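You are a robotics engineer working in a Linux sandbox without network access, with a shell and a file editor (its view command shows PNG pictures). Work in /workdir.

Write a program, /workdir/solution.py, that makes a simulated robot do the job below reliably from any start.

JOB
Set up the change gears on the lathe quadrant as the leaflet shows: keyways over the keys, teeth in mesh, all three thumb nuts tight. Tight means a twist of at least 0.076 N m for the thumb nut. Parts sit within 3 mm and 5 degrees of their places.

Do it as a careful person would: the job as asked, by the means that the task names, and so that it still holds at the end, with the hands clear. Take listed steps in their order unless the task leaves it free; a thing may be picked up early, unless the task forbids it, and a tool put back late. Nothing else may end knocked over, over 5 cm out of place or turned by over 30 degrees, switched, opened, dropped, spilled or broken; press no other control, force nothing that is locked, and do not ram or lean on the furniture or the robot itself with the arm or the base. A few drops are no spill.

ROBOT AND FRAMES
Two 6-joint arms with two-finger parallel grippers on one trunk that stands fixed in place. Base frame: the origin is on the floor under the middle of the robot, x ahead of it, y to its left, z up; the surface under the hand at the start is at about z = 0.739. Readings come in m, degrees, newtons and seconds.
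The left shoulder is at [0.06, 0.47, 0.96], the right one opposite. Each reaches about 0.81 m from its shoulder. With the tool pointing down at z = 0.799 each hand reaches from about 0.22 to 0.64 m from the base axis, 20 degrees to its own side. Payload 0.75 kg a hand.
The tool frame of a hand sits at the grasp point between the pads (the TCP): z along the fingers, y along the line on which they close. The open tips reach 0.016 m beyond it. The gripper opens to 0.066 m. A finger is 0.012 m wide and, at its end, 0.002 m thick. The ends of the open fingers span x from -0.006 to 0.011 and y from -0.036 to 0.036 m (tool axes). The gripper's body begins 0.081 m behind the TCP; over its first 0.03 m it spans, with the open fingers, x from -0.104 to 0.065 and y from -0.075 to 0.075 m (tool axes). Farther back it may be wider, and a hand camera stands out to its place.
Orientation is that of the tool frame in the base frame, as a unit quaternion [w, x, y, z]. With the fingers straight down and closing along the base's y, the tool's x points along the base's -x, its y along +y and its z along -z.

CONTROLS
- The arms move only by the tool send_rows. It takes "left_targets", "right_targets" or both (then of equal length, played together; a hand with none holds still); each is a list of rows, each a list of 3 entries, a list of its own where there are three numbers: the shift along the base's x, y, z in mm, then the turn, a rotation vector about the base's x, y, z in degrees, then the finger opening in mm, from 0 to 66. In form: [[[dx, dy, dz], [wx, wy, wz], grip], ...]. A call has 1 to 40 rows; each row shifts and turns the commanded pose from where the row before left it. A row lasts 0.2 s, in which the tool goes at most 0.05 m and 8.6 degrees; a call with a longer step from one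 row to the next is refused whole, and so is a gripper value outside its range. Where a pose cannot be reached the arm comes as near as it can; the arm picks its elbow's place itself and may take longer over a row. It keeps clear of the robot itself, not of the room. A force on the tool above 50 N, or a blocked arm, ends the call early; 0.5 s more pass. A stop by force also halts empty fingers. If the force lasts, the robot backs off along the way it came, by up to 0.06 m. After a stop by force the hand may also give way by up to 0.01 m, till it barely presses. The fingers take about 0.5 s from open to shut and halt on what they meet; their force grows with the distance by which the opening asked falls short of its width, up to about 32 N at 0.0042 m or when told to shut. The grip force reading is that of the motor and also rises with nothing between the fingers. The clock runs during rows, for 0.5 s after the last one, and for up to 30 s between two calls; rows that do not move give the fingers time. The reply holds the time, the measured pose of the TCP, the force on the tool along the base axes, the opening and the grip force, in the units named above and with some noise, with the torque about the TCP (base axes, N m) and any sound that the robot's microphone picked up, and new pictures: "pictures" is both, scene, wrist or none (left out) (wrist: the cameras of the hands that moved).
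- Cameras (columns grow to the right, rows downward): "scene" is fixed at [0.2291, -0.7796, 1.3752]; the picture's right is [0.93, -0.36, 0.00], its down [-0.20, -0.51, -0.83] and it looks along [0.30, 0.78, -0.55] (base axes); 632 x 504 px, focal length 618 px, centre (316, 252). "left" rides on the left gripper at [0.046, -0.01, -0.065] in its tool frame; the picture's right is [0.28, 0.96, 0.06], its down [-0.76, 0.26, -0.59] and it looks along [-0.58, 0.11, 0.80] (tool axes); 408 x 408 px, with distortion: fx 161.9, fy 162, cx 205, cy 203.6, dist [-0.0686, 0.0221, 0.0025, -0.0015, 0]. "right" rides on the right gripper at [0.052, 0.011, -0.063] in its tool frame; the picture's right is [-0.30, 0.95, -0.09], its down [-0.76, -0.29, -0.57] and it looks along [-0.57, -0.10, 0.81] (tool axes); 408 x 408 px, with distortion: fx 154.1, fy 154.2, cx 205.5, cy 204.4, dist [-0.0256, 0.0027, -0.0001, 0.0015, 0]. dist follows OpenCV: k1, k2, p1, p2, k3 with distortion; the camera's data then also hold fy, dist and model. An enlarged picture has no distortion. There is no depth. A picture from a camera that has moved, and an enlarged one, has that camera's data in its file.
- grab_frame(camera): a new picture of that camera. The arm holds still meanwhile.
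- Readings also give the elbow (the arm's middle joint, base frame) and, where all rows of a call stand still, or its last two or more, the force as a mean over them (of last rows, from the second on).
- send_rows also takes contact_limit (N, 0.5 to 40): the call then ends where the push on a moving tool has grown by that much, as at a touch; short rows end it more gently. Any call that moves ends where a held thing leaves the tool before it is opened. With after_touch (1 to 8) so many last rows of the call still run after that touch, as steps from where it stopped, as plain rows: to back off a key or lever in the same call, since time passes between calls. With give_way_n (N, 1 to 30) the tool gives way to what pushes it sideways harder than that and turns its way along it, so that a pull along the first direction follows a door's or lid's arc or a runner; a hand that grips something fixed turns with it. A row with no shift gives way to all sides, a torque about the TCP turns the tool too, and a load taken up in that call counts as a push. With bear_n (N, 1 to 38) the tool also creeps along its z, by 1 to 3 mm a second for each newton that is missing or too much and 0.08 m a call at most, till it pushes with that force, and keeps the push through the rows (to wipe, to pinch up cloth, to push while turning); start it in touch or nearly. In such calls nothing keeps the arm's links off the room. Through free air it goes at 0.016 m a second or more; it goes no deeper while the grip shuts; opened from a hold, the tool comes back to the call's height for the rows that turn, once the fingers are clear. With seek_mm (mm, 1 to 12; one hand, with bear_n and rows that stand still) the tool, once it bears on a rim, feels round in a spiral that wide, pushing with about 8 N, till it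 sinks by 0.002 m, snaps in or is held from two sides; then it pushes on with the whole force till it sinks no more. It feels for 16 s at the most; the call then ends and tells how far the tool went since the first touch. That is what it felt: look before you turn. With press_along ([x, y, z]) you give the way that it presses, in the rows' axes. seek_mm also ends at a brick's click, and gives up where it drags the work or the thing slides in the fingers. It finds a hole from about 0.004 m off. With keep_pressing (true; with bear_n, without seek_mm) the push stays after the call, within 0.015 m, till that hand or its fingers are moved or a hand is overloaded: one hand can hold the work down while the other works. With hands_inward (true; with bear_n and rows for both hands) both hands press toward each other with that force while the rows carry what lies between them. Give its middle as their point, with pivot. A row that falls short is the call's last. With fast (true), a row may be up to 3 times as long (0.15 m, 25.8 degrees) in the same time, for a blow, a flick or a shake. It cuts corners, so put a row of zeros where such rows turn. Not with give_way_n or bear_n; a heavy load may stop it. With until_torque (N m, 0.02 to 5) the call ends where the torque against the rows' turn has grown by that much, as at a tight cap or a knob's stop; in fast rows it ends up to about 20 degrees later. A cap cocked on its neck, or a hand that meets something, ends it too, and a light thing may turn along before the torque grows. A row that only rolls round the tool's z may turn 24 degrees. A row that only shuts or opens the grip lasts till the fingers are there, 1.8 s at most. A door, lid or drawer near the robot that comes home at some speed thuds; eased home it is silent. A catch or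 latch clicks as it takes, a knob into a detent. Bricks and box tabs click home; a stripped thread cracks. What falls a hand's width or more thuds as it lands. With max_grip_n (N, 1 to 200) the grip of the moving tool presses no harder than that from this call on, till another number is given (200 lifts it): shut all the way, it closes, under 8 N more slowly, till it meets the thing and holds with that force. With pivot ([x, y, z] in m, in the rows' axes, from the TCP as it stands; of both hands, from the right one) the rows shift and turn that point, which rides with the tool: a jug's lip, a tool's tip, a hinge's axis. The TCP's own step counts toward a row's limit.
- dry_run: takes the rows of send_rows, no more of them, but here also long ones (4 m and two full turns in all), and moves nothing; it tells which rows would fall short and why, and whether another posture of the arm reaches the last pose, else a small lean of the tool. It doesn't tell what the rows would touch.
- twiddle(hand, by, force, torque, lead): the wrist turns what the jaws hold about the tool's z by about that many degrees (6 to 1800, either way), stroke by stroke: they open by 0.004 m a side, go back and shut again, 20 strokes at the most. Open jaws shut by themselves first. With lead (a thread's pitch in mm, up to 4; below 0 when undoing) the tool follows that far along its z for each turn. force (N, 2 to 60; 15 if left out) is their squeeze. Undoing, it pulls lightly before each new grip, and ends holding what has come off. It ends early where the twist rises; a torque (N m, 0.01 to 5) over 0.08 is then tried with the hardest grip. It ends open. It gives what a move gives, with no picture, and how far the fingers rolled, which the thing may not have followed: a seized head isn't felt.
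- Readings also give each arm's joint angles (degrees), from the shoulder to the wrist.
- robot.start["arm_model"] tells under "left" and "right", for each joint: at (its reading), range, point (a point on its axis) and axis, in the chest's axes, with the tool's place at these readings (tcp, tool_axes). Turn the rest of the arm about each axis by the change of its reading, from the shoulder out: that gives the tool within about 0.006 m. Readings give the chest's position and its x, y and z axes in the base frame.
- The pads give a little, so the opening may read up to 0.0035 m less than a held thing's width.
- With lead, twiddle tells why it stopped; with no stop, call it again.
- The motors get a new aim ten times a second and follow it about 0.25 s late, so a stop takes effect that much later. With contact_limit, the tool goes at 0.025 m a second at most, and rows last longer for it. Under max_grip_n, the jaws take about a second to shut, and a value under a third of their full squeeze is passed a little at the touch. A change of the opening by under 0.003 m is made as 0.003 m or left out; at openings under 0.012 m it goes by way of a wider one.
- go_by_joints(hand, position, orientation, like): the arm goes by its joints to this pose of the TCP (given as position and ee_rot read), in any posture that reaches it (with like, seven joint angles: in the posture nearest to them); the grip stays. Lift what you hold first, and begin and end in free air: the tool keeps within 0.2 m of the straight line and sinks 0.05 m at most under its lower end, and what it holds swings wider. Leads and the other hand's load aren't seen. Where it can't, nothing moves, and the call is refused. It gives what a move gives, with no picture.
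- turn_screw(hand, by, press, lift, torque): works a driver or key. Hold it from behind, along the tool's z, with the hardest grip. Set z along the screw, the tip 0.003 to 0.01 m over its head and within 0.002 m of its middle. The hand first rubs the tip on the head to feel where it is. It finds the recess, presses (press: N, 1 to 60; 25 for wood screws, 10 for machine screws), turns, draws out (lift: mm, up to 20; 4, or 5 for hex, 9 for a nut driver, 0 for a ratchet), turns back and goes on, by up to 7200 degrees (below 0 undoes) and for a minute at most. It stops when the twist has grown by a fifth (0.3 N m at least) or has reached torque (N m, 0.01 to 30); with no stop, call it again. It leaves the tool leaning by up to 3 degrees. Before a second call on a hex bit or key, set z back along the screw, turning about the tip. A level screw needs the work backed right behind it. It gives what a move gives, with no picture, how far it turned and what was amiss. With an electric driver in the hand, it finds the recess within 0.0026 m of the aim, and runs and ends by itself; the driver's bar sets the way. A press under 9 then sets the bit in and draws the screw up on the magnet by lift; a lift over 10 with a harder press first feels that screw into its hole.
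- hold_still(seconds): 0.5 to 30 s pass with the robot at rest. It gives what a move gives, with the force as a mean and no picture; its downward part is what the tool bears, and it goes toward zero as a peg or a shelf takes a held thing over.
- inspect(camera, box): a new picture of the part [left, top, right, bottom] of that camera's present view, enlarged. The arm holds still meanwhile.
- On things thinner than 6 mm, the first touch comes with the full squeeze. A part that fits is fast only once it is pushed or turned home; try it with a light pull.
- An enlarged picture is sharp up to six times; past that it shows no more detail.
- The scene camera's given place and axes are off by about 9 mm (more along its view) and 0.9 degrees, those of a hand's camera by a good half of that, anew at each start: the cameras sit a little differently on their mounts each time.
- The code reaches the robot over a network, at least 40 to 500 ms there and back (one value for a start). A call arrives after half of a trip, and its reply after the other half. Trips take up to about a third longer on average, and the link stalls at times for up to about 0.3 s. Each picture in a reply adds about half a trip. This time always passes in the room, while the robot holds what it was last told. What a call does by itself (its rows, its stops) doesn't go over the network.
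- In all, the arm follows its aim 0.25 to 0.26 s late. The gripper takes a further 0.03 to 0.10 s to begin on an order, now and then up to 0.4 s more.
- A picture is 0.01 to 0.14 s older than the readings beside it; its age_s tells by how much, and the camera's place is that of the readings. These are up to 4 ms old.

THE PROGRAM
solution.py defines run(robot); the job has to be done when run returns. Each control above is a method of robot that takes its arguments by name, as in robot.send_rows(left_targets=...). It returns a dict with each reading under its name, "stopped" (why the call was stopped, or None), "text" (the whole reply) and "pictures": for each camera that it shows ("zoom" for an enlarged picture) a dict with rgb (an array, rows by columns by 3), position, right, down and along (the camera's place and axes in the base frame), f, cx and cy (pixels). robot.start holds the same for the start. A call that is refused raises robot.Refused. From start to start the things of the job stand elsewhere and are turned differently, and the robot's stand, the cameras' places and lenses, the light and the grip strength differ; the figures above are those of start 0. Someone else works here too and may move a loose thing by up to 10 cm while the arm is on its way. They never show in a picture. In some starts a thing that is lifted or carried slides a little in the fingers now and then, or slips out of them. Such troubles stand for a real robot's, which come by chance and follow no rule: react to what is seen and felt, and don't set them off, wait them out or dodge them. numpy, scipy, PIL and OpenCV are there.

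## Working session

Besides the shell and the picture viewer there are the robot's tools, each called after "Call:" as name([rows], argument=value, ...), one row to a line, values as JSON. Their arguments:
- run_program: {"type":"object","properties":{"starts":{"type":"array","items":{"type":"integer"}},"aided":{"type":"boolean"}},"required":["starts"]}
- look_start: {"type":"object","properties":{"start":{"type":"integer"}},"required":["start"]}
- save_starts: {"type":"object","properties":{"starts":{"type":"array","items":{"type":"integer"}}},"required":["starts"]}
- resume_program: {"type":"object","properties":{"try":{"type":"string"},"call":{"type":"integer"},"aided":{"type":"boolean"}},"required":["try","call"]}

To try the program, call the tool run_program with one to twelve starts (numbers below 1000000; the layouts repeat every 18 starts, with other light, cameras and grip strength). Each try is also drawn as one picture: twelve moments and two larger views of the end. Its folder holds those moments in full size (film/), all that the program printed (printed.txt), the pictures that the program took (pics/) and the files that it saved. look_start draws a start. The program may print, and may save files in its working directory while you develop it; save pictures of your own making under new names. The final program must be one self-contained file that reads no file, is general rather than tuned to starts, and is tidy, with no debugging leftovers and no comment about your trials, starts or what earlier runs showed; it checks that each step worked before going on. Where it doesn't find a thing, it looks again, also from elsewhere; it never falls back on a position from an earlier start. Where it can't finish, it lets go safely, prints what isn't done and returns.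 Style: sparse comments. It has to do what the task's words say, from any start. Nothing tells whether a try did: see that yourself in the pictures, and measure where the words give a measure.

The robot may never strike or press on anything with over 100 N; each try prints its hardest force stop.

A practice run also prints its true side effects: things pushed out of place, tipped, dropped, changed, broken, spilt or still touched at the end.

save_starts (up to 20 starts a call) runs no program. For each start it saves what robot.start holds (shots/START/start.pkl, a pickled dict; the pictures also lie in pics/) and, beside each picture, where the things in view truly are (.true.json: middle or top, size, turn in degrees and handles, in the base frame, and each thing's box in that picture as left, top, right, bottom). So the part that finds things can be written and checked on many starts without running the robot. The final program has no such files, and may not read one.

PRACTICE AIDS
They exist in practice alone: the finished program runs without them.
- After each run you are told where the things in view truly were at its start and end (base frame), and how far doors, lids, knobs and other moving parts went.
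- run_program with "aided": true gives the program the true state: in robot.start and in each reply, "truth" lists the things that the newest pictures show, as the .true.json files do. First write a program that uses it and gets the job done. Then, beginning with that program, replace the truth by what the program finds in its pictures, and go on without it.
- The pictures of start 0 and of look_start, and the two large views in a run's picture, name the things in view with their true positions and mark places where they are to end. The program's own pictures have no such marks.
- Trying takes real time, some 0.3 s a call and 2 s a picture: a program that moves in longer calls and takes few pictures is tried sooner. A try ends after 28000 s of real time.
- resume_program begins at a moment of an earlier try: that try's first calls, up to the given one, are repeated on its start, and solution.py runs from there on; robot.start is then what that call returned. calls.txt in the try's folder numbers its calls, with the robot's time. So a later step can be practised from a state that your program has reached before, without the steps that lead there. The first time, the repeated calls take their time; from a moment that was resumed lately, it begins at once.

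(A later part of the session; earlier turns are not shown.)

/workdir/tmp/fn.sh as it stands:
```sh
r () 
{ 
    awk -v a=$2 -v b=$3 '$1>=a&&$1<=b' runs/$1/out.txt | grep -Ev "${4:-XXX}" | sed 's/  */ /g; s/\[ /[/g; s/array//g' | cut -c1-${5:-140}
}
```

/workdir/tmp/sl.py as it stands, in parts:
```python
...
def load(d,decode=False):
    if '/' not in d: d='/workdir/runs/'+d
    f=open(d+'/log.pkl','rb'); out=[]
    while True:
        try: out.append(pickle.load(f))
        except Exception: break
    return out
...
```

Call:
run_program(starts=[0,1,2,3,4,5,7,8,9,10,12,14], aided=true)

```text
start 0: the program ran to its end; ended at 2648 s after 1511 calls; force stops 0; side effects: none; picture: runs/041_start0/film.png
truly, at the start (base frame, m): lathe quadrant middle [0.55, 0.023, 0.765], turned -81.0 degrees; keyed bush middle [0.62, 0.425, 0.763], turned -94.0 degrees; keyed bush middle [0.436, 0.304, 0.763], turned 60.0 degrees; keyed bush middle [0.465, 0.25, 0.763], turned 175.0 degrees; small steel gear middle [0.619, -0.295, 0.764], turned -100.0 degrees; large iron gear middle [0.626, -0.396, 0.764], turned 123.0 degrees; small brass gear middle [0.617, 0.378, 0.764], turned -93.0 degrees; large fibre gear middle [0.617, 0.278, 0.764], turned -58.0 degrees; gear spacer middle [0.537, 0.328, 0.764], turned 180.0 degrees; gear spacer middle [0.542, -0.351, 0.764], turned -176.0 degrees; thumb nut middle [0.462, -0.278, 0.758], turned -136.0 degrees; thumb nut middle [0.627, -0.218, 0.746], turned -31.0 degrees; thumb nut middle [0.471, -0.201, 0.746], turned -59.0 degrees; gear parts board middle [0.547, 0.328, 0.751], turned -90.0 degrees; gear parts board middle [0.552, -0.35, 0.751], turned -86.0 degrees
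truly, at the end (base frame, m): lathe quadrant middle [0.548, 0.022, 0.765], turned -81.0 degrees; keyed bush middle [0.541, 0.012, 0.77], turned -94.0 degrees; keyed bush middle [0.533, 0.102, 0.77], turned -76.0 degrees; keyed bush middle [0.557, 0.058, 0.77], turned -84.0 degrees; small steel gear middle [0.533, 0.101, 0.766], turned -77.0 degrees; large iron gear middle [0.557, 0.058, 0.766], turned -84.0 degrees; small brass gear middle [0.557, 0.058, 0.777], turned -83.0 degrees; large fibre gear middle [0.541, 0.012, 0.777], turned -95.0 degrees; gear spacer middle [0.533, 0.102, 0.777], turned -75.0 degrees; gear spacer middle [0.541, 0.012, 0.766], turned -94.0 degrees; thumb nut middle [0.557, 0.058, 0.791], turned -177.0 degrees; thumb nut middle [0.541, 0.012, 0.791], turned 66.0 degrees; thumb nut middle [0.533, 0.102, 0.791], turned -96.0 degrees; gear parts board middle [0.552, -0.35, 0.751], turned -86.0 degrees; gear parts board middle [0.547, 0.328, 0.751], turned -90.0 degrees; brown postal box left side middle [0.369, -0.757, 0.74], turned to 0.0 degrees (shut 90.0, open 0.0)
truly, parts that move: brown postal box left back ear turns from 90 (shut) to 0 (open) degrees: 0 at the start, 0 to 0 on the way, 0 at the end; brown postal box left lid wing turns from 90 (shut) to 0 (open) degrees: 0 at the start, 0 to 0 on the way, 0 at the end; brown postal box left side turns from 90 (shut) to 0 (open) degrees: 0 at the start, 0 to 0 on the way, 0 at the end

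start 1: the program ran to its end; ended at 2338 s after 1431 calls; force stops 1, the hardest at 50 N; side effects: none; picture: runs/041_start1/film.png
truly, at the start (base frame, m): lathe quadrant middle [0.535, -0.033, 0.759], turned -76.0 degrees; keyed bush middle [0.578, 0.344, 0.758], turned -147.0 degrees; keyed bush middle [0.455, 0.106, 0.746], turned 177.0 degrees; keyed bush middle [0.473, 0.192, 0.758], turned -134.0 degrees; small steel gear middle [0.577, -0.318, 0.759], turned -33.0 degrees; large iron gear middle [0.614, 0.188, 0.759], turned -27.0 degrees; small brass gear middle [0.628, 0.29, 0.759], turned 41.0 degrees; large fibre gear middle [0.581, -0.421, 0.759], turned 127.0 degrees; gear spacer middle [0.539, 0.25, 0.759], turned 172.0 degrees; gear spacer middle [0.496, -0.373, 0.759], turned -178.0 degrees; thumb nut middle [0.402, -0.321, 0.753], turned -91.0 degrees; thumb nut middle [0.51, -0.48, 0.753], turned -50.0 degrees; thumb nut middle [0.388, -0.415, 0.753], turned -46.0 degrees; gear parts board middle [0.549, 0.249, 0.746], turned -98.0 degrees; gear parts board middle [0.507, -0.373, 0.746], turned -88.0 degrees
truly, at the end (base frame, m): lathe quadrant middle [0.536, -0.039, 0.759], turned -74.0 degrees; keyed bush middle [0.531, -0.049, 0.764], turned -78.0 degrees; keyed bush middle [0.513, 0.035, 0.764], turned -75.0 degrees; keyed bush middle [0.54, -0.003, 0.764], turned -73.0 degrees; small steel gear middle [0.513, 0.035, 0.76], turned -76.0 degrees; large iron gear middle [0.54, -0.003, 0.76], turned -73.0 degrees; small brass gear middle [0.541, -0.003, 0.77], turned -73.0 degrees; large fibre gear middle [0.531, -0.049, 0.77], turned -79.0 degrees; gear spacer middle [0.53, -0.049, 0.76], turned -79.0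 degrees; gear spacer middle [0.513, 0.035, 0.77], turned -75.0 degrees; thumb nut middle [0.513, 0.035, 0.783], turned -144.0 degrees; thumb nut middle [0.531, -0.049, 0.783], turned -95.0 degrees; thumb nut middle [0.54, -0.003, 0.783], turned -105.0 degrees; gear parts board middle [0.507, -0.372, 0.746], turned -88.0 degrees; gear parts board middle [0.549, 0.249, 0.746], turned -98.0 degrees; brown postal box left side middle [0.259, -0.765, 0.735], turned to 0.0 degrees (shut 90.0, open 0.0)
truly, parts that move: brown postal box left side turns from 90 (shut) to 0 (open) degrees: 0 at the start, 0 to 0 on the way, 0 at the end; brown postal box left front ear turns from 90 (shut) to 0 (open) degrees: 0 at the start, 0 to 0 on the way, 0 at the end; brown postal box left lid wing turns from 90 (shut) to 0 (open) degrees: 0 at the start, 0 to 0 on the way, 0 at the end; brown postal box left back ear turns from 90 (shut) to 0 (open) degrees: 0 at the start, 0 to 0 on the way, 0 at the end

start 2: the program ran to its end; ended at 1694 s after 927 calls; force stops 0; side effects: none; picture: runs/041_start2/film.png
truly, at the start (base frame, m): lathe quadrant middle [0.555, 0.04, 0.764], turned -82.0 degrees; keyed bush middle [0.48, 0.45, 0.762], turned -2.0 degrees; keyed bush middle [0.608, 0.499, 0.751], turned -20.0 degrees; keyed bush middle [0.444, 0.3, 0.762], turned -52.0 degrees; small steel gear middle [0.615, 0.409, 0.762], turned 41.0 degrees; large iron gear middle [0.649, -0.223, 0.762], turned -72.0 degrees; small brass gear middle [0.624, -0.134, 0.762], turned -156.0 degrees; large fibre gear middle [0.606, 0.317, 0.762], turned -90.0 degrees; gear spacer middle [0.537, 0.37, 0.762], turned 175.0 degrees; gear spacer middle [0.565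, -0.198, 0.762], turned -164.0 degrees; thumb nut middle [0.468, -0.148, 0.757], turned -142.0 degrees; thumb nut middle [0.635, -0.343, 0.746], turned -58.0 degrees; thumb nut middle [0.503, -0.287, 0.757], turned -172.0 degrees
truly, at the end (base frame, m): lathe quadrant middle [0.224, -0.005, 0.764], turned -144.0 degrees; keyed bush middle [0.26, 0.003, 0.77], turned -143.0 degrees; keyed bush middle [0.212, -0.004, 0.77], turned -149.0 degrees; keyed bush middle [0.288, 0.044, 0.77], turned -145.0 degrees; small steel gear middle [0.288, 0.044, 0.766], turned -146.0 degrees; large iron gear middle [0.26, 0.003, 0.766], turned -143.0 degrees; small brass gear middle [0.26, 0.003, 0.777], turned -143.0 degrees; large fibre gear middle [0.212, -0.004, 0.777], turned -148.0 degrees; gear spacer middle [0.288, 0.044, 0.777], turned -145.0 degrees; thumb nut middle [0.287, 0.043, 0.79], turned 134.0 degrees; thumb nut middle [0.635, -0.343, 0.746], turned -58.0 degrees; thumb nut middle [0.502, -0.287, 0.757], turned -172.0 degrees; brown postal box left front ear middle [0.278, -0.662, 0.74], turned to 0.0 degrees (shut 90.0, open 0.0); brown postal box left side middle [0.369, -0.658, 0.74], turned to 0.0 degrees (shut 90.0, open 0.0); brown postal box front wall middle [0.282, -0.762, 0.74], turned to -0.0 degrees (shut 90.0, open 0.0); brown postal box wall top middle [0.259, -0.763, 0.74], turned to 0.0 degrees (shut 90.0, open 0.0)
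truly, parts that move: brown postal box left front ear turns from 90 (shut) to 0 (open) degrees: 0 at the start, 0 to 0 on the way, 0 at the end; brown postal box left side turns from 90 (shut) to 0 (open) degrees: 0 at the start, 0 to 0 on the way, 0 at the end; brown postal box left back ear turns from 90 (shut) to 0 (open) degrees: 0 at the start, 0 to 0 on the way, 0 at the end; brown postal box front wall turns from 90 (shut) to 0 (open) degrees: -0 at the start, -0 to -0 on the way, -0 at the end; brown postal box wall top turns from 90 (shut) to 0 (open) degrees: 0 at the start, 0 to 0 on the way, 0 at the end

start 3: the program ran to its end; ended at 4337 s after 2971 calls; force stops 0; side effects: none; picture: runs/041_start3/film.png
truly, at the start (base frame, m): lathe quadrant middle [0.511, -0.031, 0.774], turned -91.0 degrees; keyed bush middle [0.458, 0.154, 0.773], turned -144.0 degrees; keyed bush middle [0.606, 0.355, 0.773], turned -15.0 degrees; keyed bush middle [0.425, 0.206, 0.773], turned -87.0 degrees; small steel gear middle [0.622, -0.291, 0.774], turned -6.0 degrees; large iron gear middle [0.578, 0.221, 0.774], turned 92.0 degrees; small brass gear middle [0.568, 0.324, 0.774], turned 37.0 degrees; large fibre gear middle [0.629, -0.394, 0.774], turned -50.0 degrees; gear spacer middle [0.491, 0.265, 0.774], turned -175.0 degrees; gear spacer middle [0.543, -0.348, 0.774], turned -176.0 degrees; thumb nut middle [0.484, -0.281, 0.768], turned -150.0 degrees; thumb nut middle [0.542, -0.428, 0.768], turned -150.0 degrees; thumb nut middle [0.394, -0.421, 0.761], turned -88.0 degrees; gear parts board middle [0.501, 0.266, 0.761], turned -85.0 degrees; gear parts board middle [0.554, -0.347, 0.761], turned -86.0 degrees
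truly, at the end (base frame, m): lathe quadrant middle [0.522, -0.038, 0.774], turned -90.0 degrees; keyed bush middle [0.519, 0.042, 0.779], turned -100.0 degrees; keyed bush middle [0.513, -0.047, 0.779], turned -97.0 degrees; keyed bush middle [0.536, -0.004, 0.779], turned -83.0 degrees; small steel gear middle [0.519, 0.041, 0.775], turned -100.0 degrees; large iron gear middle [0.536, -0.004, 0.775], turned -83.0 degrees; small brass gear middle [0.536, -0.004, 0.786], turned -80.0 degrees; large fibre gear middle [0.513, -0.047, 0.786], turned -99.0 degrees; gear spacer middle [0.513, -0.047, 0.775], turned -97.0 degrees; gear spacer middle [0.519, 0.041, 0.786], turned -100.0 degrees; thumb nut middle [0.519, 0.042, 0.799], turned 145.0 degrees; thumb nut middle [0.514, -0.047, 0.799], turned 164.0 degrees; thumb nut middle [0.536, -0.004, 0.799], turned -87.0 degrees; gear parts board middle [0.501, 0.265, 0.761], turned -85.0 degrees; gear parts board middle [0.553, -0.347, 0.761], turned -86.0 degrees; brown postal box left side middle [0.333, -0.774, 0.75], turned to 0.0 degrees (shut 90.0, open 0.0)
truly, parts that move: brown postal box left lid wing turns from 90 (shut) to 0 (open) degrees: 0 at the start, 0 to 0 on the way, 0 at the end; brown postal box left side turns from 90 (shut) to 0 (open) degrees: 0 at the start, 0 to 0 on the way, 0 at the end

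start 4: the program ran to its end; ended at 730 s after 551 calls; force stops 0; side effects: none; picture: runs/041_start4/film.png
truly, at the start (base frame, m): lathe quadrant middle [0.544, 0.021, 0.77], turned -95.0 degrees; keyed bush middle [0.649, 0.345, 0.771], turned 80.0 degrees; keyed bush middle [0.35, 0.302, 0.758], turned 118.0 degrees; keyed bush middle [0.42, 0.223, 0.771], turned 90.0 degrees; small steel gear middle [0.585, 0.323, 0.773], turned 142.0 degrees; large iron gear middle [0.58, 0.22, 0.773], turned 133.0 degrees; small brass gear middle [0.659, -0.288, 0.773], turned -11.0 degrees; large fibre gear middle [0.638, -0.389, 0.773], turned 95.0 degrees; gear spacer middle [0.5, 0.275, 0.773], turned 177.0 degrees; gear spacer middle [0.568, -0.322, 0.773], turned 168.0 degrees; thumb nut middle [0.492, -0.239, 0.766], turned -176.0 degrees; thumb nut middle [0.407, -0.113, 0.754], turned -8.0 degrees; thumb nut middle [0.461, -0.281, 0.766], turned -22.0 degrees; gear parts board middle [0.578, -0.324, 0.76], turned -102.0 degrees; gear parts board middle [0.51, 0.275, 0.76], turned -93.0 degrees
truly, at the end (base frame, m): lathe quadrant middle [0.286, -0.036, 0.77], turned -95.0 degrees; keyed bush middle [0.279, -0.044, 0.775], turned -98.0 degrees; keyed bush middle [0.302, -0.008, 0.775], turned -94.0 degrees; keyed bush middle [0.29, 0.034, 0.775], turned -95.0 degrees; small steel gear middle [0.585, 0.323, 0.773], turned 142.0 degrees; large iron gear middle [0.3, -0.006, 0.787], turned -77.0 degrees; small brass gear middle [0.659, -0.288, 0.773], turned -11.0 degrees; large fibre gear middle [0.638, -0.389, 0.773], turned 95.0 degrees; gear spacer middle [0.5, 0.275, 0.773], turned 177.0 degrees; gear spacer middle [0.568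, -0.322, 0.773], turned 168.0 degrees; thumb nut middle [0.492, -0.239, 0.766], turned -176.0 degrees; thumb nut middle [0.285, -0.268, 0.754], turned -19.0 degrees; thumb nut middle [0.461, -0.281, 0.766], turned -22.0 degrees; gear parts board middle [0.51, 0.275, 0.76], turned -93.0 degrees; gear parts board middle [0.578, -0.324, 0.76], turned -102.0 degrees; brown postal box left front ear middle [0.286, -0.771, 0.749], turned to 0.0 degrees (shut 90.0, open 0.0)
truly, parts that move: brown postal box left side turns from 90 (shut) to 0 (open) degrees: 0 at the start, 0 to 0 on the way, 0 at the end; brown postal box left front ear turns from 90 (shut) to 0 (open) degrees: 0 at the start, 0 to 0 on the way, 0 at the end; brown postal box left back ear turns from 90 (shut) to 0 (open) degrees: 0 at the start, 0 to 0 on the way, 0 at the end; brown postal box left lid wing turns from 90 (shut) to 0 (open) degrees: 0 at the start, 0 to 0 on the way, 0 at the end

start 5: the program ran to its end; ended at 2578 s after 1613 calls; force stops 6, the hardest at 53 N; side effects: gears base is still touched; gears wheel is still touched; gears ring a is still touched; picture: runs/041_start5/film.png
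truly, at the start (base frame, m): lathe quadrant middle [0.548, -0.043, 0.771], turned -96.0 degrees; keyed bush middle [0.585, 0.347, 0.77], turned -35.0 degrees; keyed bush middle [0.59, 0.14, 0.77], turned 55.0 degrees; keyed bush middle [0.481, 0.193, 0.77], turned 117.0 degrees; small steel gear middle [0.612, -0.305, 0.772], turned -123.0 degrees; large iron gear middle [0.645, 0.186, 0.772], turned -128.0 degrees; small brass gear middle [0.668, 0.286, 0.772], turned -170.0 degrees; large fibre gear middle [0.604, -0.408, 0.772], turned -10.0 degrees; gear spacer middle [0.576, 0.254, 0.772], turned 167.0 degrees; gear spacer middle [0.525, -0.35, 0.772], turned 149.0 degrees; thumb nut middle [0.437, -0.293, 0.766], turned 115.0 degrees; thumb nut middle [0.397, -0.382, 0.766], turned -142.0 degrees; thumb nut middle [0.44, -0.154, 0.753], turned 99.0 degrees
truly, at the end (base frame, m): lathe quadrant middle [0.289, -0.038, 0.771], turned -98.0 degrees; keyed bush middle [0.28, -0.045, 0.776], turned -97.0 degrees; keyed bush middle [0.308, -0.007, 0.776], turned -87.0 degrees; keyed bush middle [0.298, 0.039, 0.776], turned -99.0 degrees; small steel gear middle [0.298, 0.039, 0.773], turned -100.0 degrees; large iron gear middle [0.308, -0.007, 0.773], turned -87.0 degrees; small brass gear middle [0.308, -0.007, 0.783], turned -89.0 degrees; large fibre gear middle [0.28, -0.046, 0.783], turned -98.0 degrees; gear spacer middle [0.298, 0.039, 0.783], turned -98.0 degrees; gear spacer middle [0.28, -0.045, 0.773], turned -98.0 degrees; thumb nut middle [0.308, -0.007, 0.796], turned -54.0 degrees; thumb nut middle [0.28, -0.045, 0.796], turned 66.0 degrees; thumb nut middle [0.297, 0.039, 0.796], turned -81.0 degrees; gear parts board middle [0.536, -0.351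, 0.759], turned -94.0 degrees; gear parts board middle [0.584, 0.253, 0.759], turned -103.0 degrees
truly, parts that move: brown postal box left front ear turns from 90 (shut) to 0 (open) degrees: 0 at the start, 0 to 0 on the way, 0 at the end; brown postal box left side turns from 90 (shut) to 0 (open) degrees: 0 at the start, 0 to 0 on the way, 0 at the end; brown postal box left back ear turns from 90 (shut) to 0 (open) degrees: 0 at the start, 0 to 0 on the way, 0 at the end

start 7: the program ran to its end; ended at 2276 s after 1291 calls; force stops 0; side effects: none; picture: runs/041_start7/film.png
truly, at the start (base frame, m): lathe quadrant middle [0.529, -0.007, 0.768], turned -59.0 degrees; keyed bush middle [0.497, 0.246, 0.768], turned -51.0 degrees; keyed bush middle [0.432, 0.299, 0.768], turned -171.0 degrees; keyed bush middle [0.468, 0.166, 0.768], turned -174.0 degrees; small steel gear middle [0.618, 0.31, 0.77], turned -154.0 degrees; large iron gear middle [0.634, 0.208, 0.77], turned 25.0 degrees; small brass gear middle [0.596, -0.267, 0.77], turned -179.0 degrees; large fibre gear middle [0.598, -0.37, 0.77], turned -99.0 degrees; gear spacer middle [0.545, 0.245, 0.77], turned -135.0 degrees; gear spacer middle [0.515, -0.32, 0.77], turned -179.0 degrees; thumb nut middle [0.436, -0.239, 0.764], turned 69.0 degrees; thumb nut middle [0.391, -0.224, 0.764], turned -164.0 degrees; thumb nut middle [0.416, -0.28, 0.764], turned 33.0 degrees; gear parts board middle [0.525, -0.32, 0.757], turned -89.0 degrees; gear parts board middle [0.555, 0.247, 0.757], turned -81.0 degrees
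truly, at the end (base frame, m): lathe quadrant middle [0.526, -0.011, 0.768], turned -59.0 degrees; keyed bush middle [0.524, -0.021, 0.773], turned -80.0 degrees; keyed bush middle [0.487, 0.05, 0.773], turned -96.0 degrees; small steel gear middle [0.487, 0.051, 0.77], turned -95.0 degrees; large iron gear middle [0.522, 0.023, 0.77], turned -33.0 degrees; small brass gear middle [0.522, 0.023, 0.779], turned -32.0 degrees; large fibre gear middle [0.525, -0.021, 0.779], turned -83.0 degrees; gear spacer middle [0.487, 0.05, 0.779], turned -97.0 degrees; thumb nut middle [0.522, 0.023, 0.792], turned -98.0 degrees; thumb nut middle [0.487, 0.05, 0.792], turned 17.0 degrees; thumb nut middle [0.524, -0.021, 0.792], turned -142.0 degrees; gear parts board middle [0.525, -0.32, 0.757], turned -89.0 degrees; gear parts board middle [0.555, 0.247, 0.757], turned -81.0 degrees; brown postal box left side middle [0.315, -0.773, 0.746], turned to 0.0 degrees (shut 90.0, open 0.0)
truly, parts that move: brown postal box left front ear turns from 90 (shut) to 0 (open) degrees: 0 at the start, 0 to 0 on the way, 0 at the end; brown postal box left side turns from 90 (shut) to 0 (open) degrees: 0 at the start, 0 to 0 on the way, 0 at the end

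start 8: the program ran to its end; ended at 2180 s after 1302 calls; force stops 1, the hardest at 50 N; side effects: none; picture: runs/041_start8/film.png
truly, at the start (base frame, m): lathe quadrant middle [0.483, -0.041, 0.776], turned -78.0 degrees; keyed bush middle [0.363, 0.356, 0.762], turned 71.0 degrees; keyed bush middle [0.415, 0.15, 0.762], turned 173.0 degrees; keyed bush middle [0.44, 0.23, 0.774], turned 163.0 degrees; small steel gear middle [0.609, -0.284, 0.774], turned 51.0 degrees; large iron gear middle [0.58, -0.375, 0.774], turned 103.0 degrees; small brass gear middle [0.603, 0.345, 0.774], turned 136.0 degrees; large fibre gear middle [0.608, 0.25, 0.774], turned 87.0 degrees; gear spacer middle [0.53, 0.294, 0.774], turned 155.0 degrees; gear spacer middle [0.522, -0.306, 0.774], turned 162.0 degrees; thumb nut middle [0.465, -0.221, 0.769], turned 18.0 degrees; thumb nut middle [0.371, -0.178, 0.757], turned 9.0 degrees; thumb nut middle [0.592, -0.117, 0.757], turned -176.0 degrees; gear parts board middle [0.539, 0.294, 0.761], turned -87.0 degrees; gear parts board middle [0.531, -0.309, 0.761], turned -108.0 degrees
truly, at the end (base frame, m): lathe quadrant middle [0.487, -0.044, 0.776], turned -77.0 degrees; keyed bush middle [0.481, -0.054, 0.781], turned -81.0 degrees; keyed bush middle [0.467, 0.033, 0.781], turned -82.0 degrees; keyed bush middle [0.493, -0.008, 0.781], turned -74.0 degrees; small steel gear middle [0.467, 0.033, 0.777], turned -81.0 degrees; large iron gear middle [0.493, -0.008, 0.777], turned -75.0 degrees; small brass gear middle [0.493, -0.008, 0.788], turned -75.0 degrees; large fibre gear middle [0.481, -0.054, 0.788], turned -81.0 degrees; gear spacer middle [0.467, 0.033, 0.788], turned -81.0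 degrees; thumb nut middle [0.493, -0.007, 0.801], turned -148.0 degrees; thumb nut middle [0.467, 0.033, 0.801], turned -165.0 degrees; thumb nut middle [0.481, -0.054, 0.801], turned 99.0 degrees; gear parts board middle [0.528, -0.309, 0.761], turned -108.0 degrees; gear parts board middle [0.539, 0.294, 0.761], turned -87.0 degrees; brown postal box left side middle [0.31, -0.742, 0.751], turned to 0.0 degrees (shut 90.0, open 0.0); brown postal box left back ear middle [0.4, -0.742, 0.751], turned to 0.0 degrees (shut 90.0, open 0.0)
truly, parts that move: brown postal box left side turns from 90 (shut) to 0 (open) degrees: 0 at the start, 0 to 0 on the way, 0 at the end; brown postal box left back ear turns from 90 (shut) to 0 (open) degrees: 0 at the start, 0 to 0 on the way, 0 at the end; brown postal box left lid wing turns from 90 (shut) to 0 (open) degrees: 0 at the start, 0 to 0 on the way, 0 at the end

start 9: the program ran to its end; ended at 1768 s after 1147 calls; force stops 0; side effects: none; picture: runs/041_start9/film.png
truly, at the start (base frame, m): lathe quadrant middle [0.544, -0.04, 0.771], turned -125.0 degrees; keyed bush middle [0.416, 0.061, 0.759], turned -94.0 degrees; keyed bush middle [0.454, 0.34, 0.77], turned -6.0 degrees; keyed bush middle [0.454, 0.217, 0.77], turned 36.0 degrees; small steel gear middle [0.613, 0.299, 0.772], turned 176.0 degrees; large iron gear middle [0.643, -0.366, 0.772], turned -34.0 degrees; small brass gear middle [0.633, -0.27, 0.772], turned 170.0 degrees; large fibre gear middle [0.605, 0.203, 0.772], turned -148.0 degrees; gear spacer middle [0.532, 0.257, 0.772], turned 176.0 degrees; gear spacer middle [0.562, -0.326, 0.772], turned -174.0 degrees; thumb nut middle [0.463, -0.26, 0.766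], turned 99.0 degrees; thumb nut middle [0.323, -0.114, 0.754], turned -132.0 degrees; thumb nut middle [0.516, -0.208, 0.754], turned 14.0 degrees; gear parts board middle [0.542, 0.256, 0.759], turned -94.0 degrees; gear parts board middle [0.571, -0.325, 0.759], turned -84.0 degrees
truly, at the end (base frame, m): lathe quadrant middle [0.269, -0.03, 0.771], turned -125.0 degrees; keyed bush middle [0.297, -0.012, 0.776], turned -125.0 degrees; keyed bush middle [0.258, -0.032, 0.776], turned -104.0 degrees; keyed bush middle [0.308, 0.03, 0.776], turned -126.0 degrees; small steel gear middle [0.308, 0.03, 0.772], turned -126.0 degrees; large fibre gear middle [0.224, 0.343, 0.752], turned 121.0 degrees; gear spacer middle [0.258, -0.032, 0.772], turned -103.0 degrees; gear spacer middle [0.561, -0.327, 0.772], turned -174.0 degrees; thumb nut middle [0.463, -0.26, 0.766], turned 99.0 degrees; thumb nut middle [0.285, -0.27, 0.754], turned -142.0 degrees; thumb nut middle [0.516, -0.208, 0.754], turned 14.0 degrees; gear parts board middle [0.542, 0.256, 0.759], turned -94.0 degrees; gear parts board middle [0.571, -0.326, 0.759], turned -84.0 degrees; brown postal box left front ear middle [0.234, -0.775, 0.749], turned to 0.0 degrees (shut 90.0, open 0.0); brown postal box left side middle [0.325, -0.774, 0.749], turned to 0.0 degrees (shut 90.0, open 0.0); brown postal box left back ear middle [0.415, -0.773, 0.749], turned to 0.0 degrees (shut 90.0, open 0.0)
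truly, parts that move: brown postal box left front ear turns from 90 (shut) to 0 (open) degrees: 0 at the start, 0 to 0 on the way, 0 at the end; brown postal box left side turns from 90 (shut) to 0 (open) degrees: 0 at the start, 0 to 0 on the way, 0 at the end; brown postal box left back ear turns from 90 (shut) to 0 (open) degrees: 0 at the start, 0 to 0 on the way, 0 at the end

start 10: the program ran to its end; ended at 2379 s after 1441 calls; force stops 0; side effects: none; picture: runs/041_start10/film.png
truly, at the start (base frame, m): lathe quadrant middle [0.541, 0.028, 0.759], turned -73.0 degrees; keyed bush middle [0.437, 0.255, 0.746], turned -109.0 degrees; keyed bush middle [0.492, 0.33, 0.757], turned -41.0 degrees; keyed bush middle [0.515, 0.265, 0.757], turned 43.0 degrees; small steel gear middle [0.676, 0.377, 0.758], turned -78.0 degrees; large iron gear middle [0.629, -0.31, 0.758], turned 101.0 degrees; small brass gear middle [0.617, -0.216, 0.758], turned -49.0 degrees; large fibre gear middle [0.666, 0.283, 0.758], turned -90.0 degrees; gear spacer middle [0.596, 0.338, 0.758], turned -104.0 degrees; gear spacer middle [0.548, -0.273, 0.758], turned -173.0 degrees; thumb nut middle [0.461, -0.243, 0.753], turned 45.0 degrees; thumb nut middle [0.433, -0.069, 0.741], turned 173.0 degrees; thumb nut middle [0.427, -0.164, 0.746], turned -169.0 degrees; gear parts board middle [0.557, -0.271, 0.745], turned -83.0 degrees; gear parts board middle [0.605, 0.337, 0.745], turned -96.0 degrees
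truly, at the end (base frame, m): lathe quadrant middle [0.544, 0.025, 0.759], turned -71.0 degrees; keyed bush middle [0.516, 0.099, 0.765], turned -65.0 degrees; keyed bush middle [0.539, 0.014, 0.765], turned -75.0 degrees; keyed bush middle [0.546, 0.061, 0.765], turned -79.0 degrees; small steel gear middle [0.516, 0.099, 0.761], turned -65.0 degrees; large iron gear middle [0.546, 0.061, 0.761], turned -77.0 degrees; small brass gear middle [0.546, 0.061, 0.771], turned -76.0 degrees; large fibre gear middle [0.539, 0.014, 0.771], turned -71.0 degrees; gear spacer middle [0.517, 0.099, 0.771], turned -65.0 degrees; thumb nut middle [0.539, 0.014, 0.785], turned -119.0 degrees; thumb nut middle [0.547, 0.061, 0.785], turned -30.0 degrees; thumb nut middle [0.516, 0.099, 0.785], turned 4.0 degrees; brown postal box left front ear middle [0.207, -0.685, 0.735], turned to 0.0 degrees (shut 90.0, open 0.0); brown postal box left side middle [0.298, -0.691, 0.735], turned to 0.0 degrees (shut 90.0, open 0.0); brown postal box left back ear middle [0.388, -0.696, 0.735], turned to 0.0 degrees (shut 90.0, open 0.0); gear parts board middle [0.557, -0.272, 0.745], turned -83.0 degrees
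truly, parts that move: brown postal box left front ear turns from 90 (shut) to 0 (open) degrees: 0 at the start, 0 to 0 on the way, 0 at the end; brown postal box left side turns from 90 (shut) to 0 (open) degrees: 0 at the start, 0 to 0 on the way, 0 at the end; brown postal box left back ear turns from 90 (shut) to 0 (open) degrees: 0 at the start, 0 to 0 on the way, 0 at the end

start 12: the program ran to its end; ended at 3435 s after 1858 calls; force stops 1, the hardest at 50 N; side effects: none; picture: runs/041_start12/film.png
truly, at the start (base frame, m): lathe quadrant middle [0.56, -0.066, 0.757], turned -82.0 degrees; keyed bush middle [0.47, 0.257, 0.756], turned 134.0 degrees; keyed bush middle [0.438, 0.045, 0.743], turned -23.0 degrees; keyed bush middle [0.42, 0.189, 0.756], turned 12.0 degrees; small steel gear middle [0.673, -0.343, 0.757], turned 151.0 degrees; large iron gear middle [0.675, -0.446, 0.757], turned -39.0 degrees; small brass gear middle [0.607, 0.263, 0.757], turned 58.0 degrees; large fibre gear middle [0.586, 0.161, 0.757], turned -71.0 degrees; gear spacer middle [0.515, 0.228, 0.757], turned -68.0 degrees; gear spacer middle [0.591, -0.396, 0.757], turned 56.0 degrees; thumb nut middle [0.51, -0.346, 0.751], turned -157.0 degrees; thumb nut middle [0.44, -0.177, 0.738], turned -153.0 degrees; thumb nut middle [0.439, -0.344, 0.743], turned -112.0 degrees; gear parts board middle [0.602, -0.396, 0.743], turned -89.0 degrees; gear parts board middle [0.526, 0.226, 0.743], turned -101.0 degrees
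truly, at the end (base frame, m): lathe quadrant middle [0.559, -0.068, 0.757], turned -81.0 degrees; keyed bush middle [0.552, -0.079, 0.762], turned -83.0 degrees; keyed bush middle [0.568, -0.032, 0.762], turned -62.0 degrees; keyed bush middle [0.544, 0.011, 0.762], turned -105.0 degrees; small steel gear middle [0.544, 0.011, 0.759], turned -105.0 degrees; large iron gear middle [0.568, -0.032, 0.758], turned -64.0 degrees; small brass gear middle [0.568, -0.032, 0.769], turned -64.0 degrees; large fibre gear middle [0.552, -0.079, 0.769], turned -86.0 degrees; gear spacer middle [0.552, -0.079, 0.758], turned -83.0 degrees; gear spacer middle [0.545, 0.011, 0.769], turned -107.0 degrees; thumb nut middle [0.552, -0.079, 0.783], turned 152.0 degrees; thumb nut middle [0.544, 0.011, 0.783], turned 118.0 degrees; thumb nut middle [0.568, -0.032, 0.783], turned -176.0 degrees; gear parts board middle [0.524, 0.228, 0.743], turned -101.0 degrees; gear parts board middle [0.598, -0.396, 0.743], turned -89.0 degrees
truly, parts that move: brown postal box left lid wing turns from 90 (shut) to 0 (open) degrees: 0 at the start, 0 to 0 on the way, 0 at the end

start 14: the program ran to its end; ended at 2615 s after 1494 calls; force stops 0; side effects: gears base is still touched; gears wheel is still touched; gears ring a is still touched; picture: runs/041_start14/film.png
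truly, at the start (base frame, m): lathe quadrant middle [0.532, 0.023, 0.757], turned -82.0 degrees; keyed bush middle [0.631, 0.408, 0.755], turned 71.0 degrees; keyed bush middle [0.414, 0.146, 0.743], turned -15.0 degrees; keyed bush middle [0.411, 0.289, 0.755], turned -157.0 degrees; small steel gear middle [0.574, 0.415, 0.756], turned 54.0 degrees; large iron gear middle [0.578, 0.312, 0.756], turned -85.0 degrees; small brass gear middle [0.65, -0.191, 0.756], turned 35.0 degrees; large fibre gear middle [0.668, -0.292, 0.756], turned -6.0 degrees; gear spacer middle [0.494, 0.361, 0.756], turned -146.0 degrees; gear spacer middle [0.578, -0.256, 0.756], turned -170.0 degrees; thumb nut middle [0.499, -0.224, 0.75], turned -134.0 degrees; thumb nut middle [0.465, -0.373, 0.75], turned 157.0 degrees; thumb nut middle [0.433, -0.032, 0.738], turned -170.0 degrees; gear parts board middle [0.504, 0.361, 0.742], turned -88.0 degrees; gear parts board middle [0.588, -0.254, 0.742], turned -80.0 degrees
truly, at the end (base frame, m): lathe quadrant middle [0.289, -0.027, 0.757], turned -87.0 degrees; keyed bush middle [0.282, -0.037, 0.762], turned -89.0 degrees; keyed bush middle [0.282, 0.055, 0.762], turned -84.0 degrees; keyed bush middle [0.302, 0.009, 0.762], turned -89.0 degrees; small steel gear middle [0.282, 0.055, 0.758], turned -83.0 degrees; large iron gear middle [0.302, 0.009, 0.758], turned -89.0 degrees; small brass gear middle [0.302, 0.009, 0.769], turned -86.0 degrees; large fibre gear middle [0.281, -0.037, 0.769], turned -91.0 degrees; gear spacer middle [0.283, 0.055, 0.769], turned -83.0 degrees; gear spacer middle [0.281, -0.037, 0.758], turned -90.0 degrees; thumb nut middle [0.302, 0.009, 0.783], turned 61.0 degrees; thumb nut middle [0.281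, -0.037, 0.783], turned 17.0 degrees; thumb nut middle [0.282, 0.055, 0.783], turned -53.0 degrees; gear parts board middle [0.586, -0.254, 0.742], turned -80.0 degrees; gear parts board middle [0.504, 0.361, 0.742], turned -88.0 degrees
truly, parts that move: brown postal box left front ear turns from 90 (shut) to 0 (open) degrees: 0 at the start, 0 to 0 on the way, 0 at the end; brown postal box left side turns from 90 (shut) to 0 (open) degrees: 0 at the start, 0 to 0 on the way, 0 at the end; brown postal box left back ear turns from 90 (shut) to 0 (open) degrees: 0 at the start, 0 to 0 on the way, 0 at the end
```

```bash
cd /workdir; tmp/s 041
```

```text
== 041_start0
307 [3 mount bush A 16.4] the bush has moved
313 [3 mount bush A 16.4] the bush is not where it was
1297 [15 put_back   ] the fingers met something
1329 [15 put_back   ] the fingers met something
1366 [15 put_back   ] the fingers missed the wall of the boss
1442 [15 put_back   ] the fingers met something
1461 [15 put_back   ] the fingers met something
1511 DONE
1511 time 4234.64
== 041_start1
163 [1 draw_near   ] stopped in row 1 (left hand): the held thing left the tool; the commanded pose i
198 [1 draw_near   ] stopped in row 9 (right hand): the held thing left the tool; the commanded pose 
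208 [1 draw_near   ] the quadrant is not where it was
1423 [15 put_back   ] stopped in row 1 (left hand): the force on the tool passed its limit at 50 N (th
1431 DONE
1431 time 3174.00
== 041_start10
1247 [15 put_back   ] the fingers missed the wall of the boss
1292 [15 put_back   ] the fingers missed the wall of the boss
1332 [15 put_back   ] the fingers missed the wall of the boss
1371 [15 put_back   ] the fingers missed the wall of the boss
1441 DONE
1441 time 3809.60
== 041_start12
157 [1 draw_near   ] stopped in row 9 (left hand): the held thing left the tool; the commanded pose i
158 [1 draw_near   ] stopped in row 1 (left hand): the held thing left the tool; the commanded pose i
168 [1 draw_near   ] the quadrant is not where it was
462 [6 mount iron gear B] stopped in row 4 (right hand): the held thing left the tool; the commanded pose 
621 [7 mount steel gear A] the steel gear is not where it was
734 [7 mount steel gear A] the steel gear does not go over stud A
753 [7 mount steel gear A] the steel gear is not where it was
1858 DONE
1858 time 4583.79
== 041_start14
1215 [15 put_back   ] the fingers met something
1252 [15 put_back   ] the fingers missed the wall of the boss
1292 [15 put_back   ] the fingers met something
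1327 [15 put_back   ] the fingers missed the wall of the boss
1371 [15 put_back   ] the fingers missed the wall of the boss
1410 [15 put_back   ] the fingers missed the wall of the boss
1450 [15 put_back   ] the fingers missed the wall of the boss
1494 [15 put_back   ] the fingers missed the wall of the boss
    raise Failure(trouble)
<run_path>.Failure: the fingers missed the wall of the boss
1494 time 4286.03
== 041_start2
866 [12 mount thumb nut A] the quadrant is not where it was
907 [12 mount thumb nut A] the quadrant is not where it was
    raise Failure("the quadrant cannot be found")
<run_path>.Failure: the quadrant cannot be found
927 time 1874.96
== 041_start3
414 [7 mount steel gear A] stopped in row 12 (right hand): the held thing left the tool; the commanded pose
595 [9 mount brass gear B] stopped in row 9 (left hand): the held thing left the tool; the commanded pose i
612 [9 mount brass gear B] the brass gear is not where it was
1278 [13 mount thumb nut B] the thumb nut does not go home on stud B
1384 [13 mount thumb nut B] stopped in row 6 (right hand): the held thing left the tool; the commanded pose 
1745 [13 mount thumb nut B] the thumb nut does not go home on stud B
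2096 [13 mount thumb nut B] the thumb nut does not go home on stud B
2445 [13 mount thumb nut B] the thumb nut does not go home on stud B
2644 [13 mount thumb nut B] stopped in row 8 (right hand): the held thing left the tool; the commanded pose 
2971 DONE
2971 time 4420.71
== 041_start4
362 [6 mount iron gear B] stopped in row 15 (left hand): the held thing left the tool; the commanded pose 
    raise Failure(f"no {kind.name} can be found")
<run_path>.Failure: no iron gear can be found
551 time 707.59
== 041_start5
137 [1 draw_near   ] stopped in row 9 (left hand): the held thing left the tool; the commanded pose i
1358 [15 put_back   ] the fingers met something
1403 [15 put_back   ] stopped in row 9 (left hand): the force on the tool passed its limit at 50 N (th
1438 [15 put_back   ] stopped in row 9 (left hand): the force on the tool passed its limit at 50 N (th
1468 [15 put_back   ] stopped in row 7 (left hand): the force on the tool passed its limit at 53 N (th
1501 [15 put_back   ] the fingers missed the wall of the boss
1533 [15 put_back   ] stopped in row 6 (left hand): the force on the tool passed its limit at 52 N (th
1574 [15 put_back   ] stopped in row 9 (left hand): the force on the tool passed its limit at 50 N (th
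1613 [15 put_back   ] stopped in row 7 (left hand): the force on the tool passed its limit at 53 N (th
    raise Failure(trouble)
<run_path>.Failure: stopped in row 7 (left hand): the force on the tool passed its limit at 53 N (the readings are from 
1613 time 3815.53
== 041_start7
298 [6 mount iron gear B] stopped in row 22 (left hand): the held thing left the tool; the commanded pose 
623 [10 mount fibre gear C] stopped in row 13 (right hand): the held thing left the tool; the commanded pose
1291 DONE
1291 time 3591.95
== 041_start8
1199 [15 put_back   ] the fingers met something
1238 [15 put_back   ] the fingers missed the wall of the boss
1302 DONE
1302 time 3288.32
== 041_start9
196 [1 draw_near   ] stopped in row 7 (left hand): the held thing left the tool; the commanded pose i
228 [1 draw_near   ] the fingers missed the wall of the boss
263 [1 draw_near   ] the fingers missed the wall of the boss
293 [1 draw_near   ] the fingers missed the wall of the boss
368 [1 draw_near   ] the fingers missed the wall of the boss
402 [1 draw_near   ] the fingers missed the wall of the boss
435 [1 draw_near   ] the fingers missed the wall of the boss
816 [7 mount steel gear A] the steel gear has swung between the fingers
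996 [9 mount brass gear B] the brass gear is not where it was
1147 [10 mount fibre gear C] the fibre gear has moved
1147 time 1625.56
```

View /workdir/runs/041_start0/film.png

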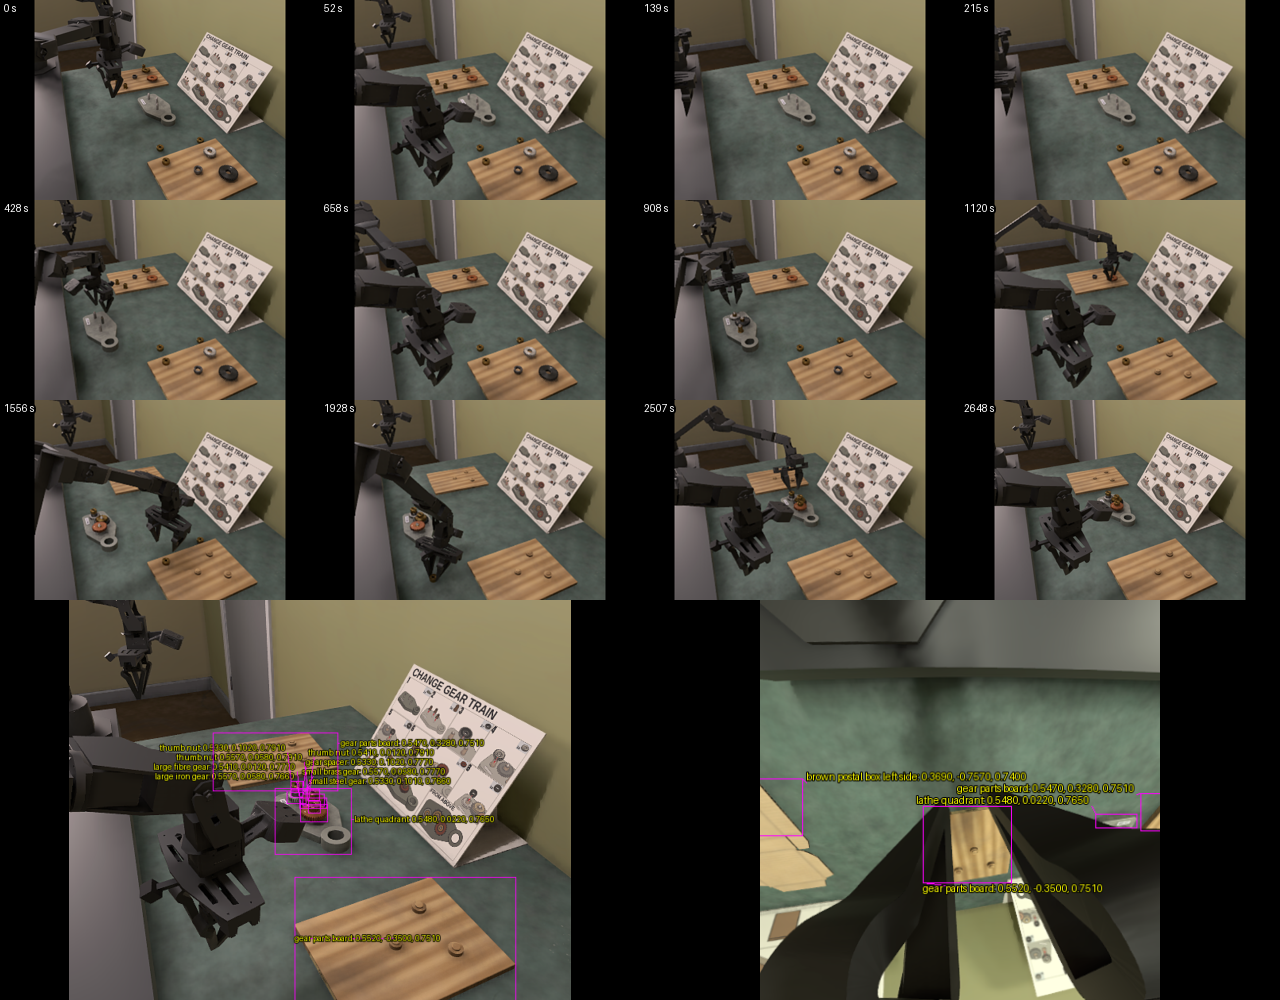

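```bash
cd /workdir; ls runs/041_start4 runs/041_start4/film | head -40; python3 - <<'EOF'
import cv2,numpy as np
ims=[cv2.imread(f'runs/041_start{s}/film.png')[600:,60:580] for s in (4,2,7,9)]
cv2.imwrite('tmp/a.png',np.vstack([np.hstack(ims[:2]),np.hstack(ims[2:])]))
EOF
```

```text
runs/041_start4:
calls.txt
ck0.pkl
ck153.pkl
ck177.pkl
ck194.pkl
ck218.pkl
ck236.pkl
ck263.pkl
ck309.pkl
ck335.pkl
ck360.pkl
ck72.pkl
film
film.png
log.pkl
out.txt
pics
printed.txt
solution.py

runs/041_start4/film:
00_0s.png
01_36s.png
02_60s.png
03_97s.png
04_126s.png
05_180s.png
06_225s.png
07_318s.png
08_393s.png
09_541s.png
10_637s.png
11_730s.png
```

View /workdir/tmp/a.png

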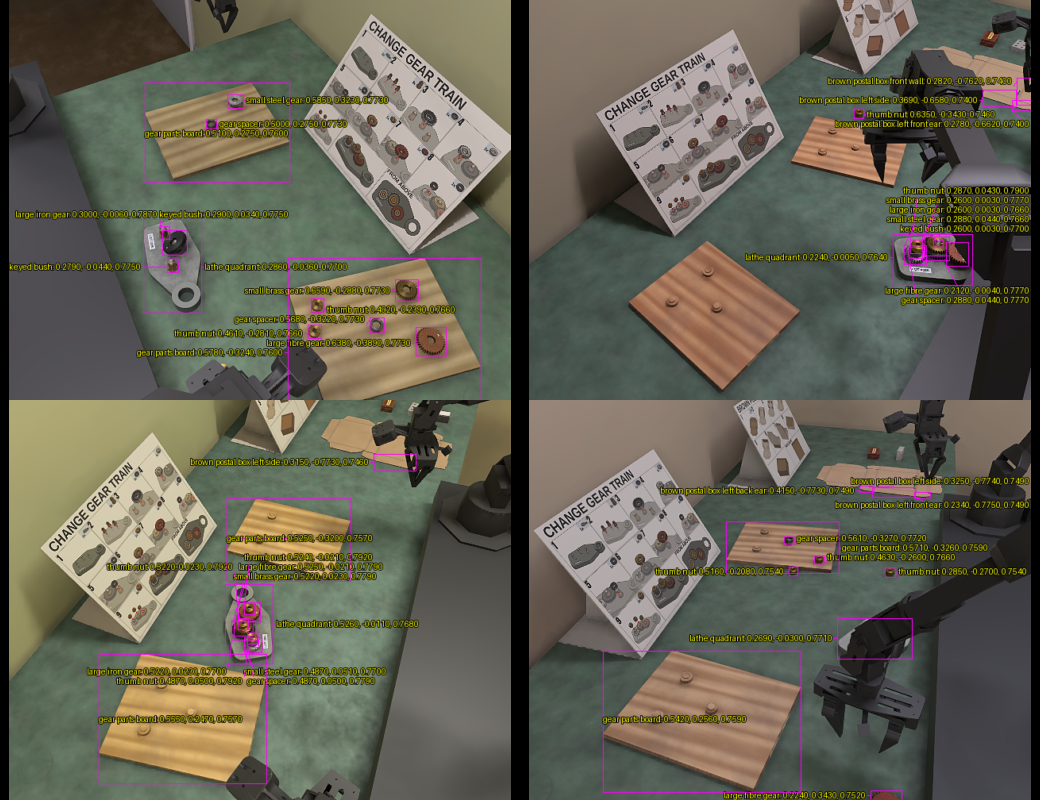

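```bash
cd /workdir; python3 - <<'EOF'
import json,glob
t=json.load(open(glob.glob('shots/0/pics/*scene*.true.json')[0]))
t=t if isinstance(t,list) else t.get('things',t)
for x in t[:2]+t[4:5]+t[10:11]: print(x)
EOF
cat tmp/tr.py tmp/mv.py; . tmp/fn.sh; r 041_start2 825 870 'look|keyed|lower|measure' 170
```

```text
{'name': 'lathe quadrant', 'centre': [0.55, 0.023, 0.765], 'size': [0.234, 0.12, 0.052], 'yaw': -81.0, 'tilt': 0, 'foot_top_z': [0.739, 0.791], 'box': [260, 234, 356, 319]}
{'name': 'keyed bush', 'centre': [0.62, 0.425, 0.763], 'size': [0.023, 0.023, 0.025], 'yaw': -94.0, 'tilt': 0, 'foot_top_z': [0.751, 0.776], 'box': [270, 162, 279, 174]}
{'name': 'small steel gear', 'centre': [0.619, -0.295, 0.764], 'size': [0.044, 0.044, 0.011], 'yaw': -100.0, 'tilt': 0, 'foot_top_z': [0.759, 0.769], 'box': [425, 369, 458, 397]}
{'name': 'thumb nut', 'centre': [0.462, -0.278, 0.758], 'size': [0.025, 0.025, 0.015], 'yaw': -136.0, 'tilt': 0, 'foot_top_z': [0.751, 0.765], 'box': [321, 397, 341, 418]}
from sl import *
run=sys.argv[1]; a,b=map(int,sys.argv[2].split('-')); names=sys.argv[3].split(','); 
for e in load(run):
    if e[0]=='fit' or not(a<=e[1]<=b) or e[0]=='inspect': continue
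    r=e[3]; s='left' if 'left_targets' in e[2] else 'right'
    T=[t for t in r.get('truth',[]) if any(n in t['name'] for n in names)]
    p=np.array(r[s+'_position'])
    T=[t for t in T if 'quad' in t['name'] or norm((np.array(t['centre'])-p)[:2])<.04]
    print(e[1],s[0],(p*1000).round(1),r[s+'_force'],round(r[s+'_opening']*1000,1),' | '.join(f"{t["name"].split()[1][:2]}{[round(x*1000) for x in t['centre'][:2]+t['foot_top_z']]} y{t['yaw']:.0f} t{t.get('tilt')}" for t in T))
from sl import *
def show(run,a,b):
    for e in load(run):
        if e[0]=='send_rows' and a<=e[1]<=b:
            r=e[3]
            for s in('left','right'):
                rows=e[2].get(s+'_targets')
                if rows: print(e[1],s[0],len(rows),np.sum([x[0] for x in rows],0).round(1),(np.array(r[s+'_position'])*1000).round(1),r[s+'_force'],r[s+'_opening'],r['stopped'] or '')
a=sys.argv[1:]
while a: show(a[0],int(a[1]),int(a[2])); a=a[3:]; print()
830 rolled A 44.67 -142.52 0.12 23.40 False F0 q-85 nut 287,42 785 y-137 t0
838 rolled A 43.43 -143.22 0.04 24.00 False F-0 q-85 nut 287,42 784 y-67 t0
849 rolled A 42.54 -142.64 0.09 24.00 False F2 q-85 nut 287,42 783 y4 t0
861 rolled A 41.55 59.43 -0.19 23.50 True F-0 q-88 nut 288,42 783 y-80 t0
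862 pull 30.63 0.49 23.50 F3 q-114 nut 287,43 783 y-82 t0
866 SETBACK the quadrant is not where it was
```

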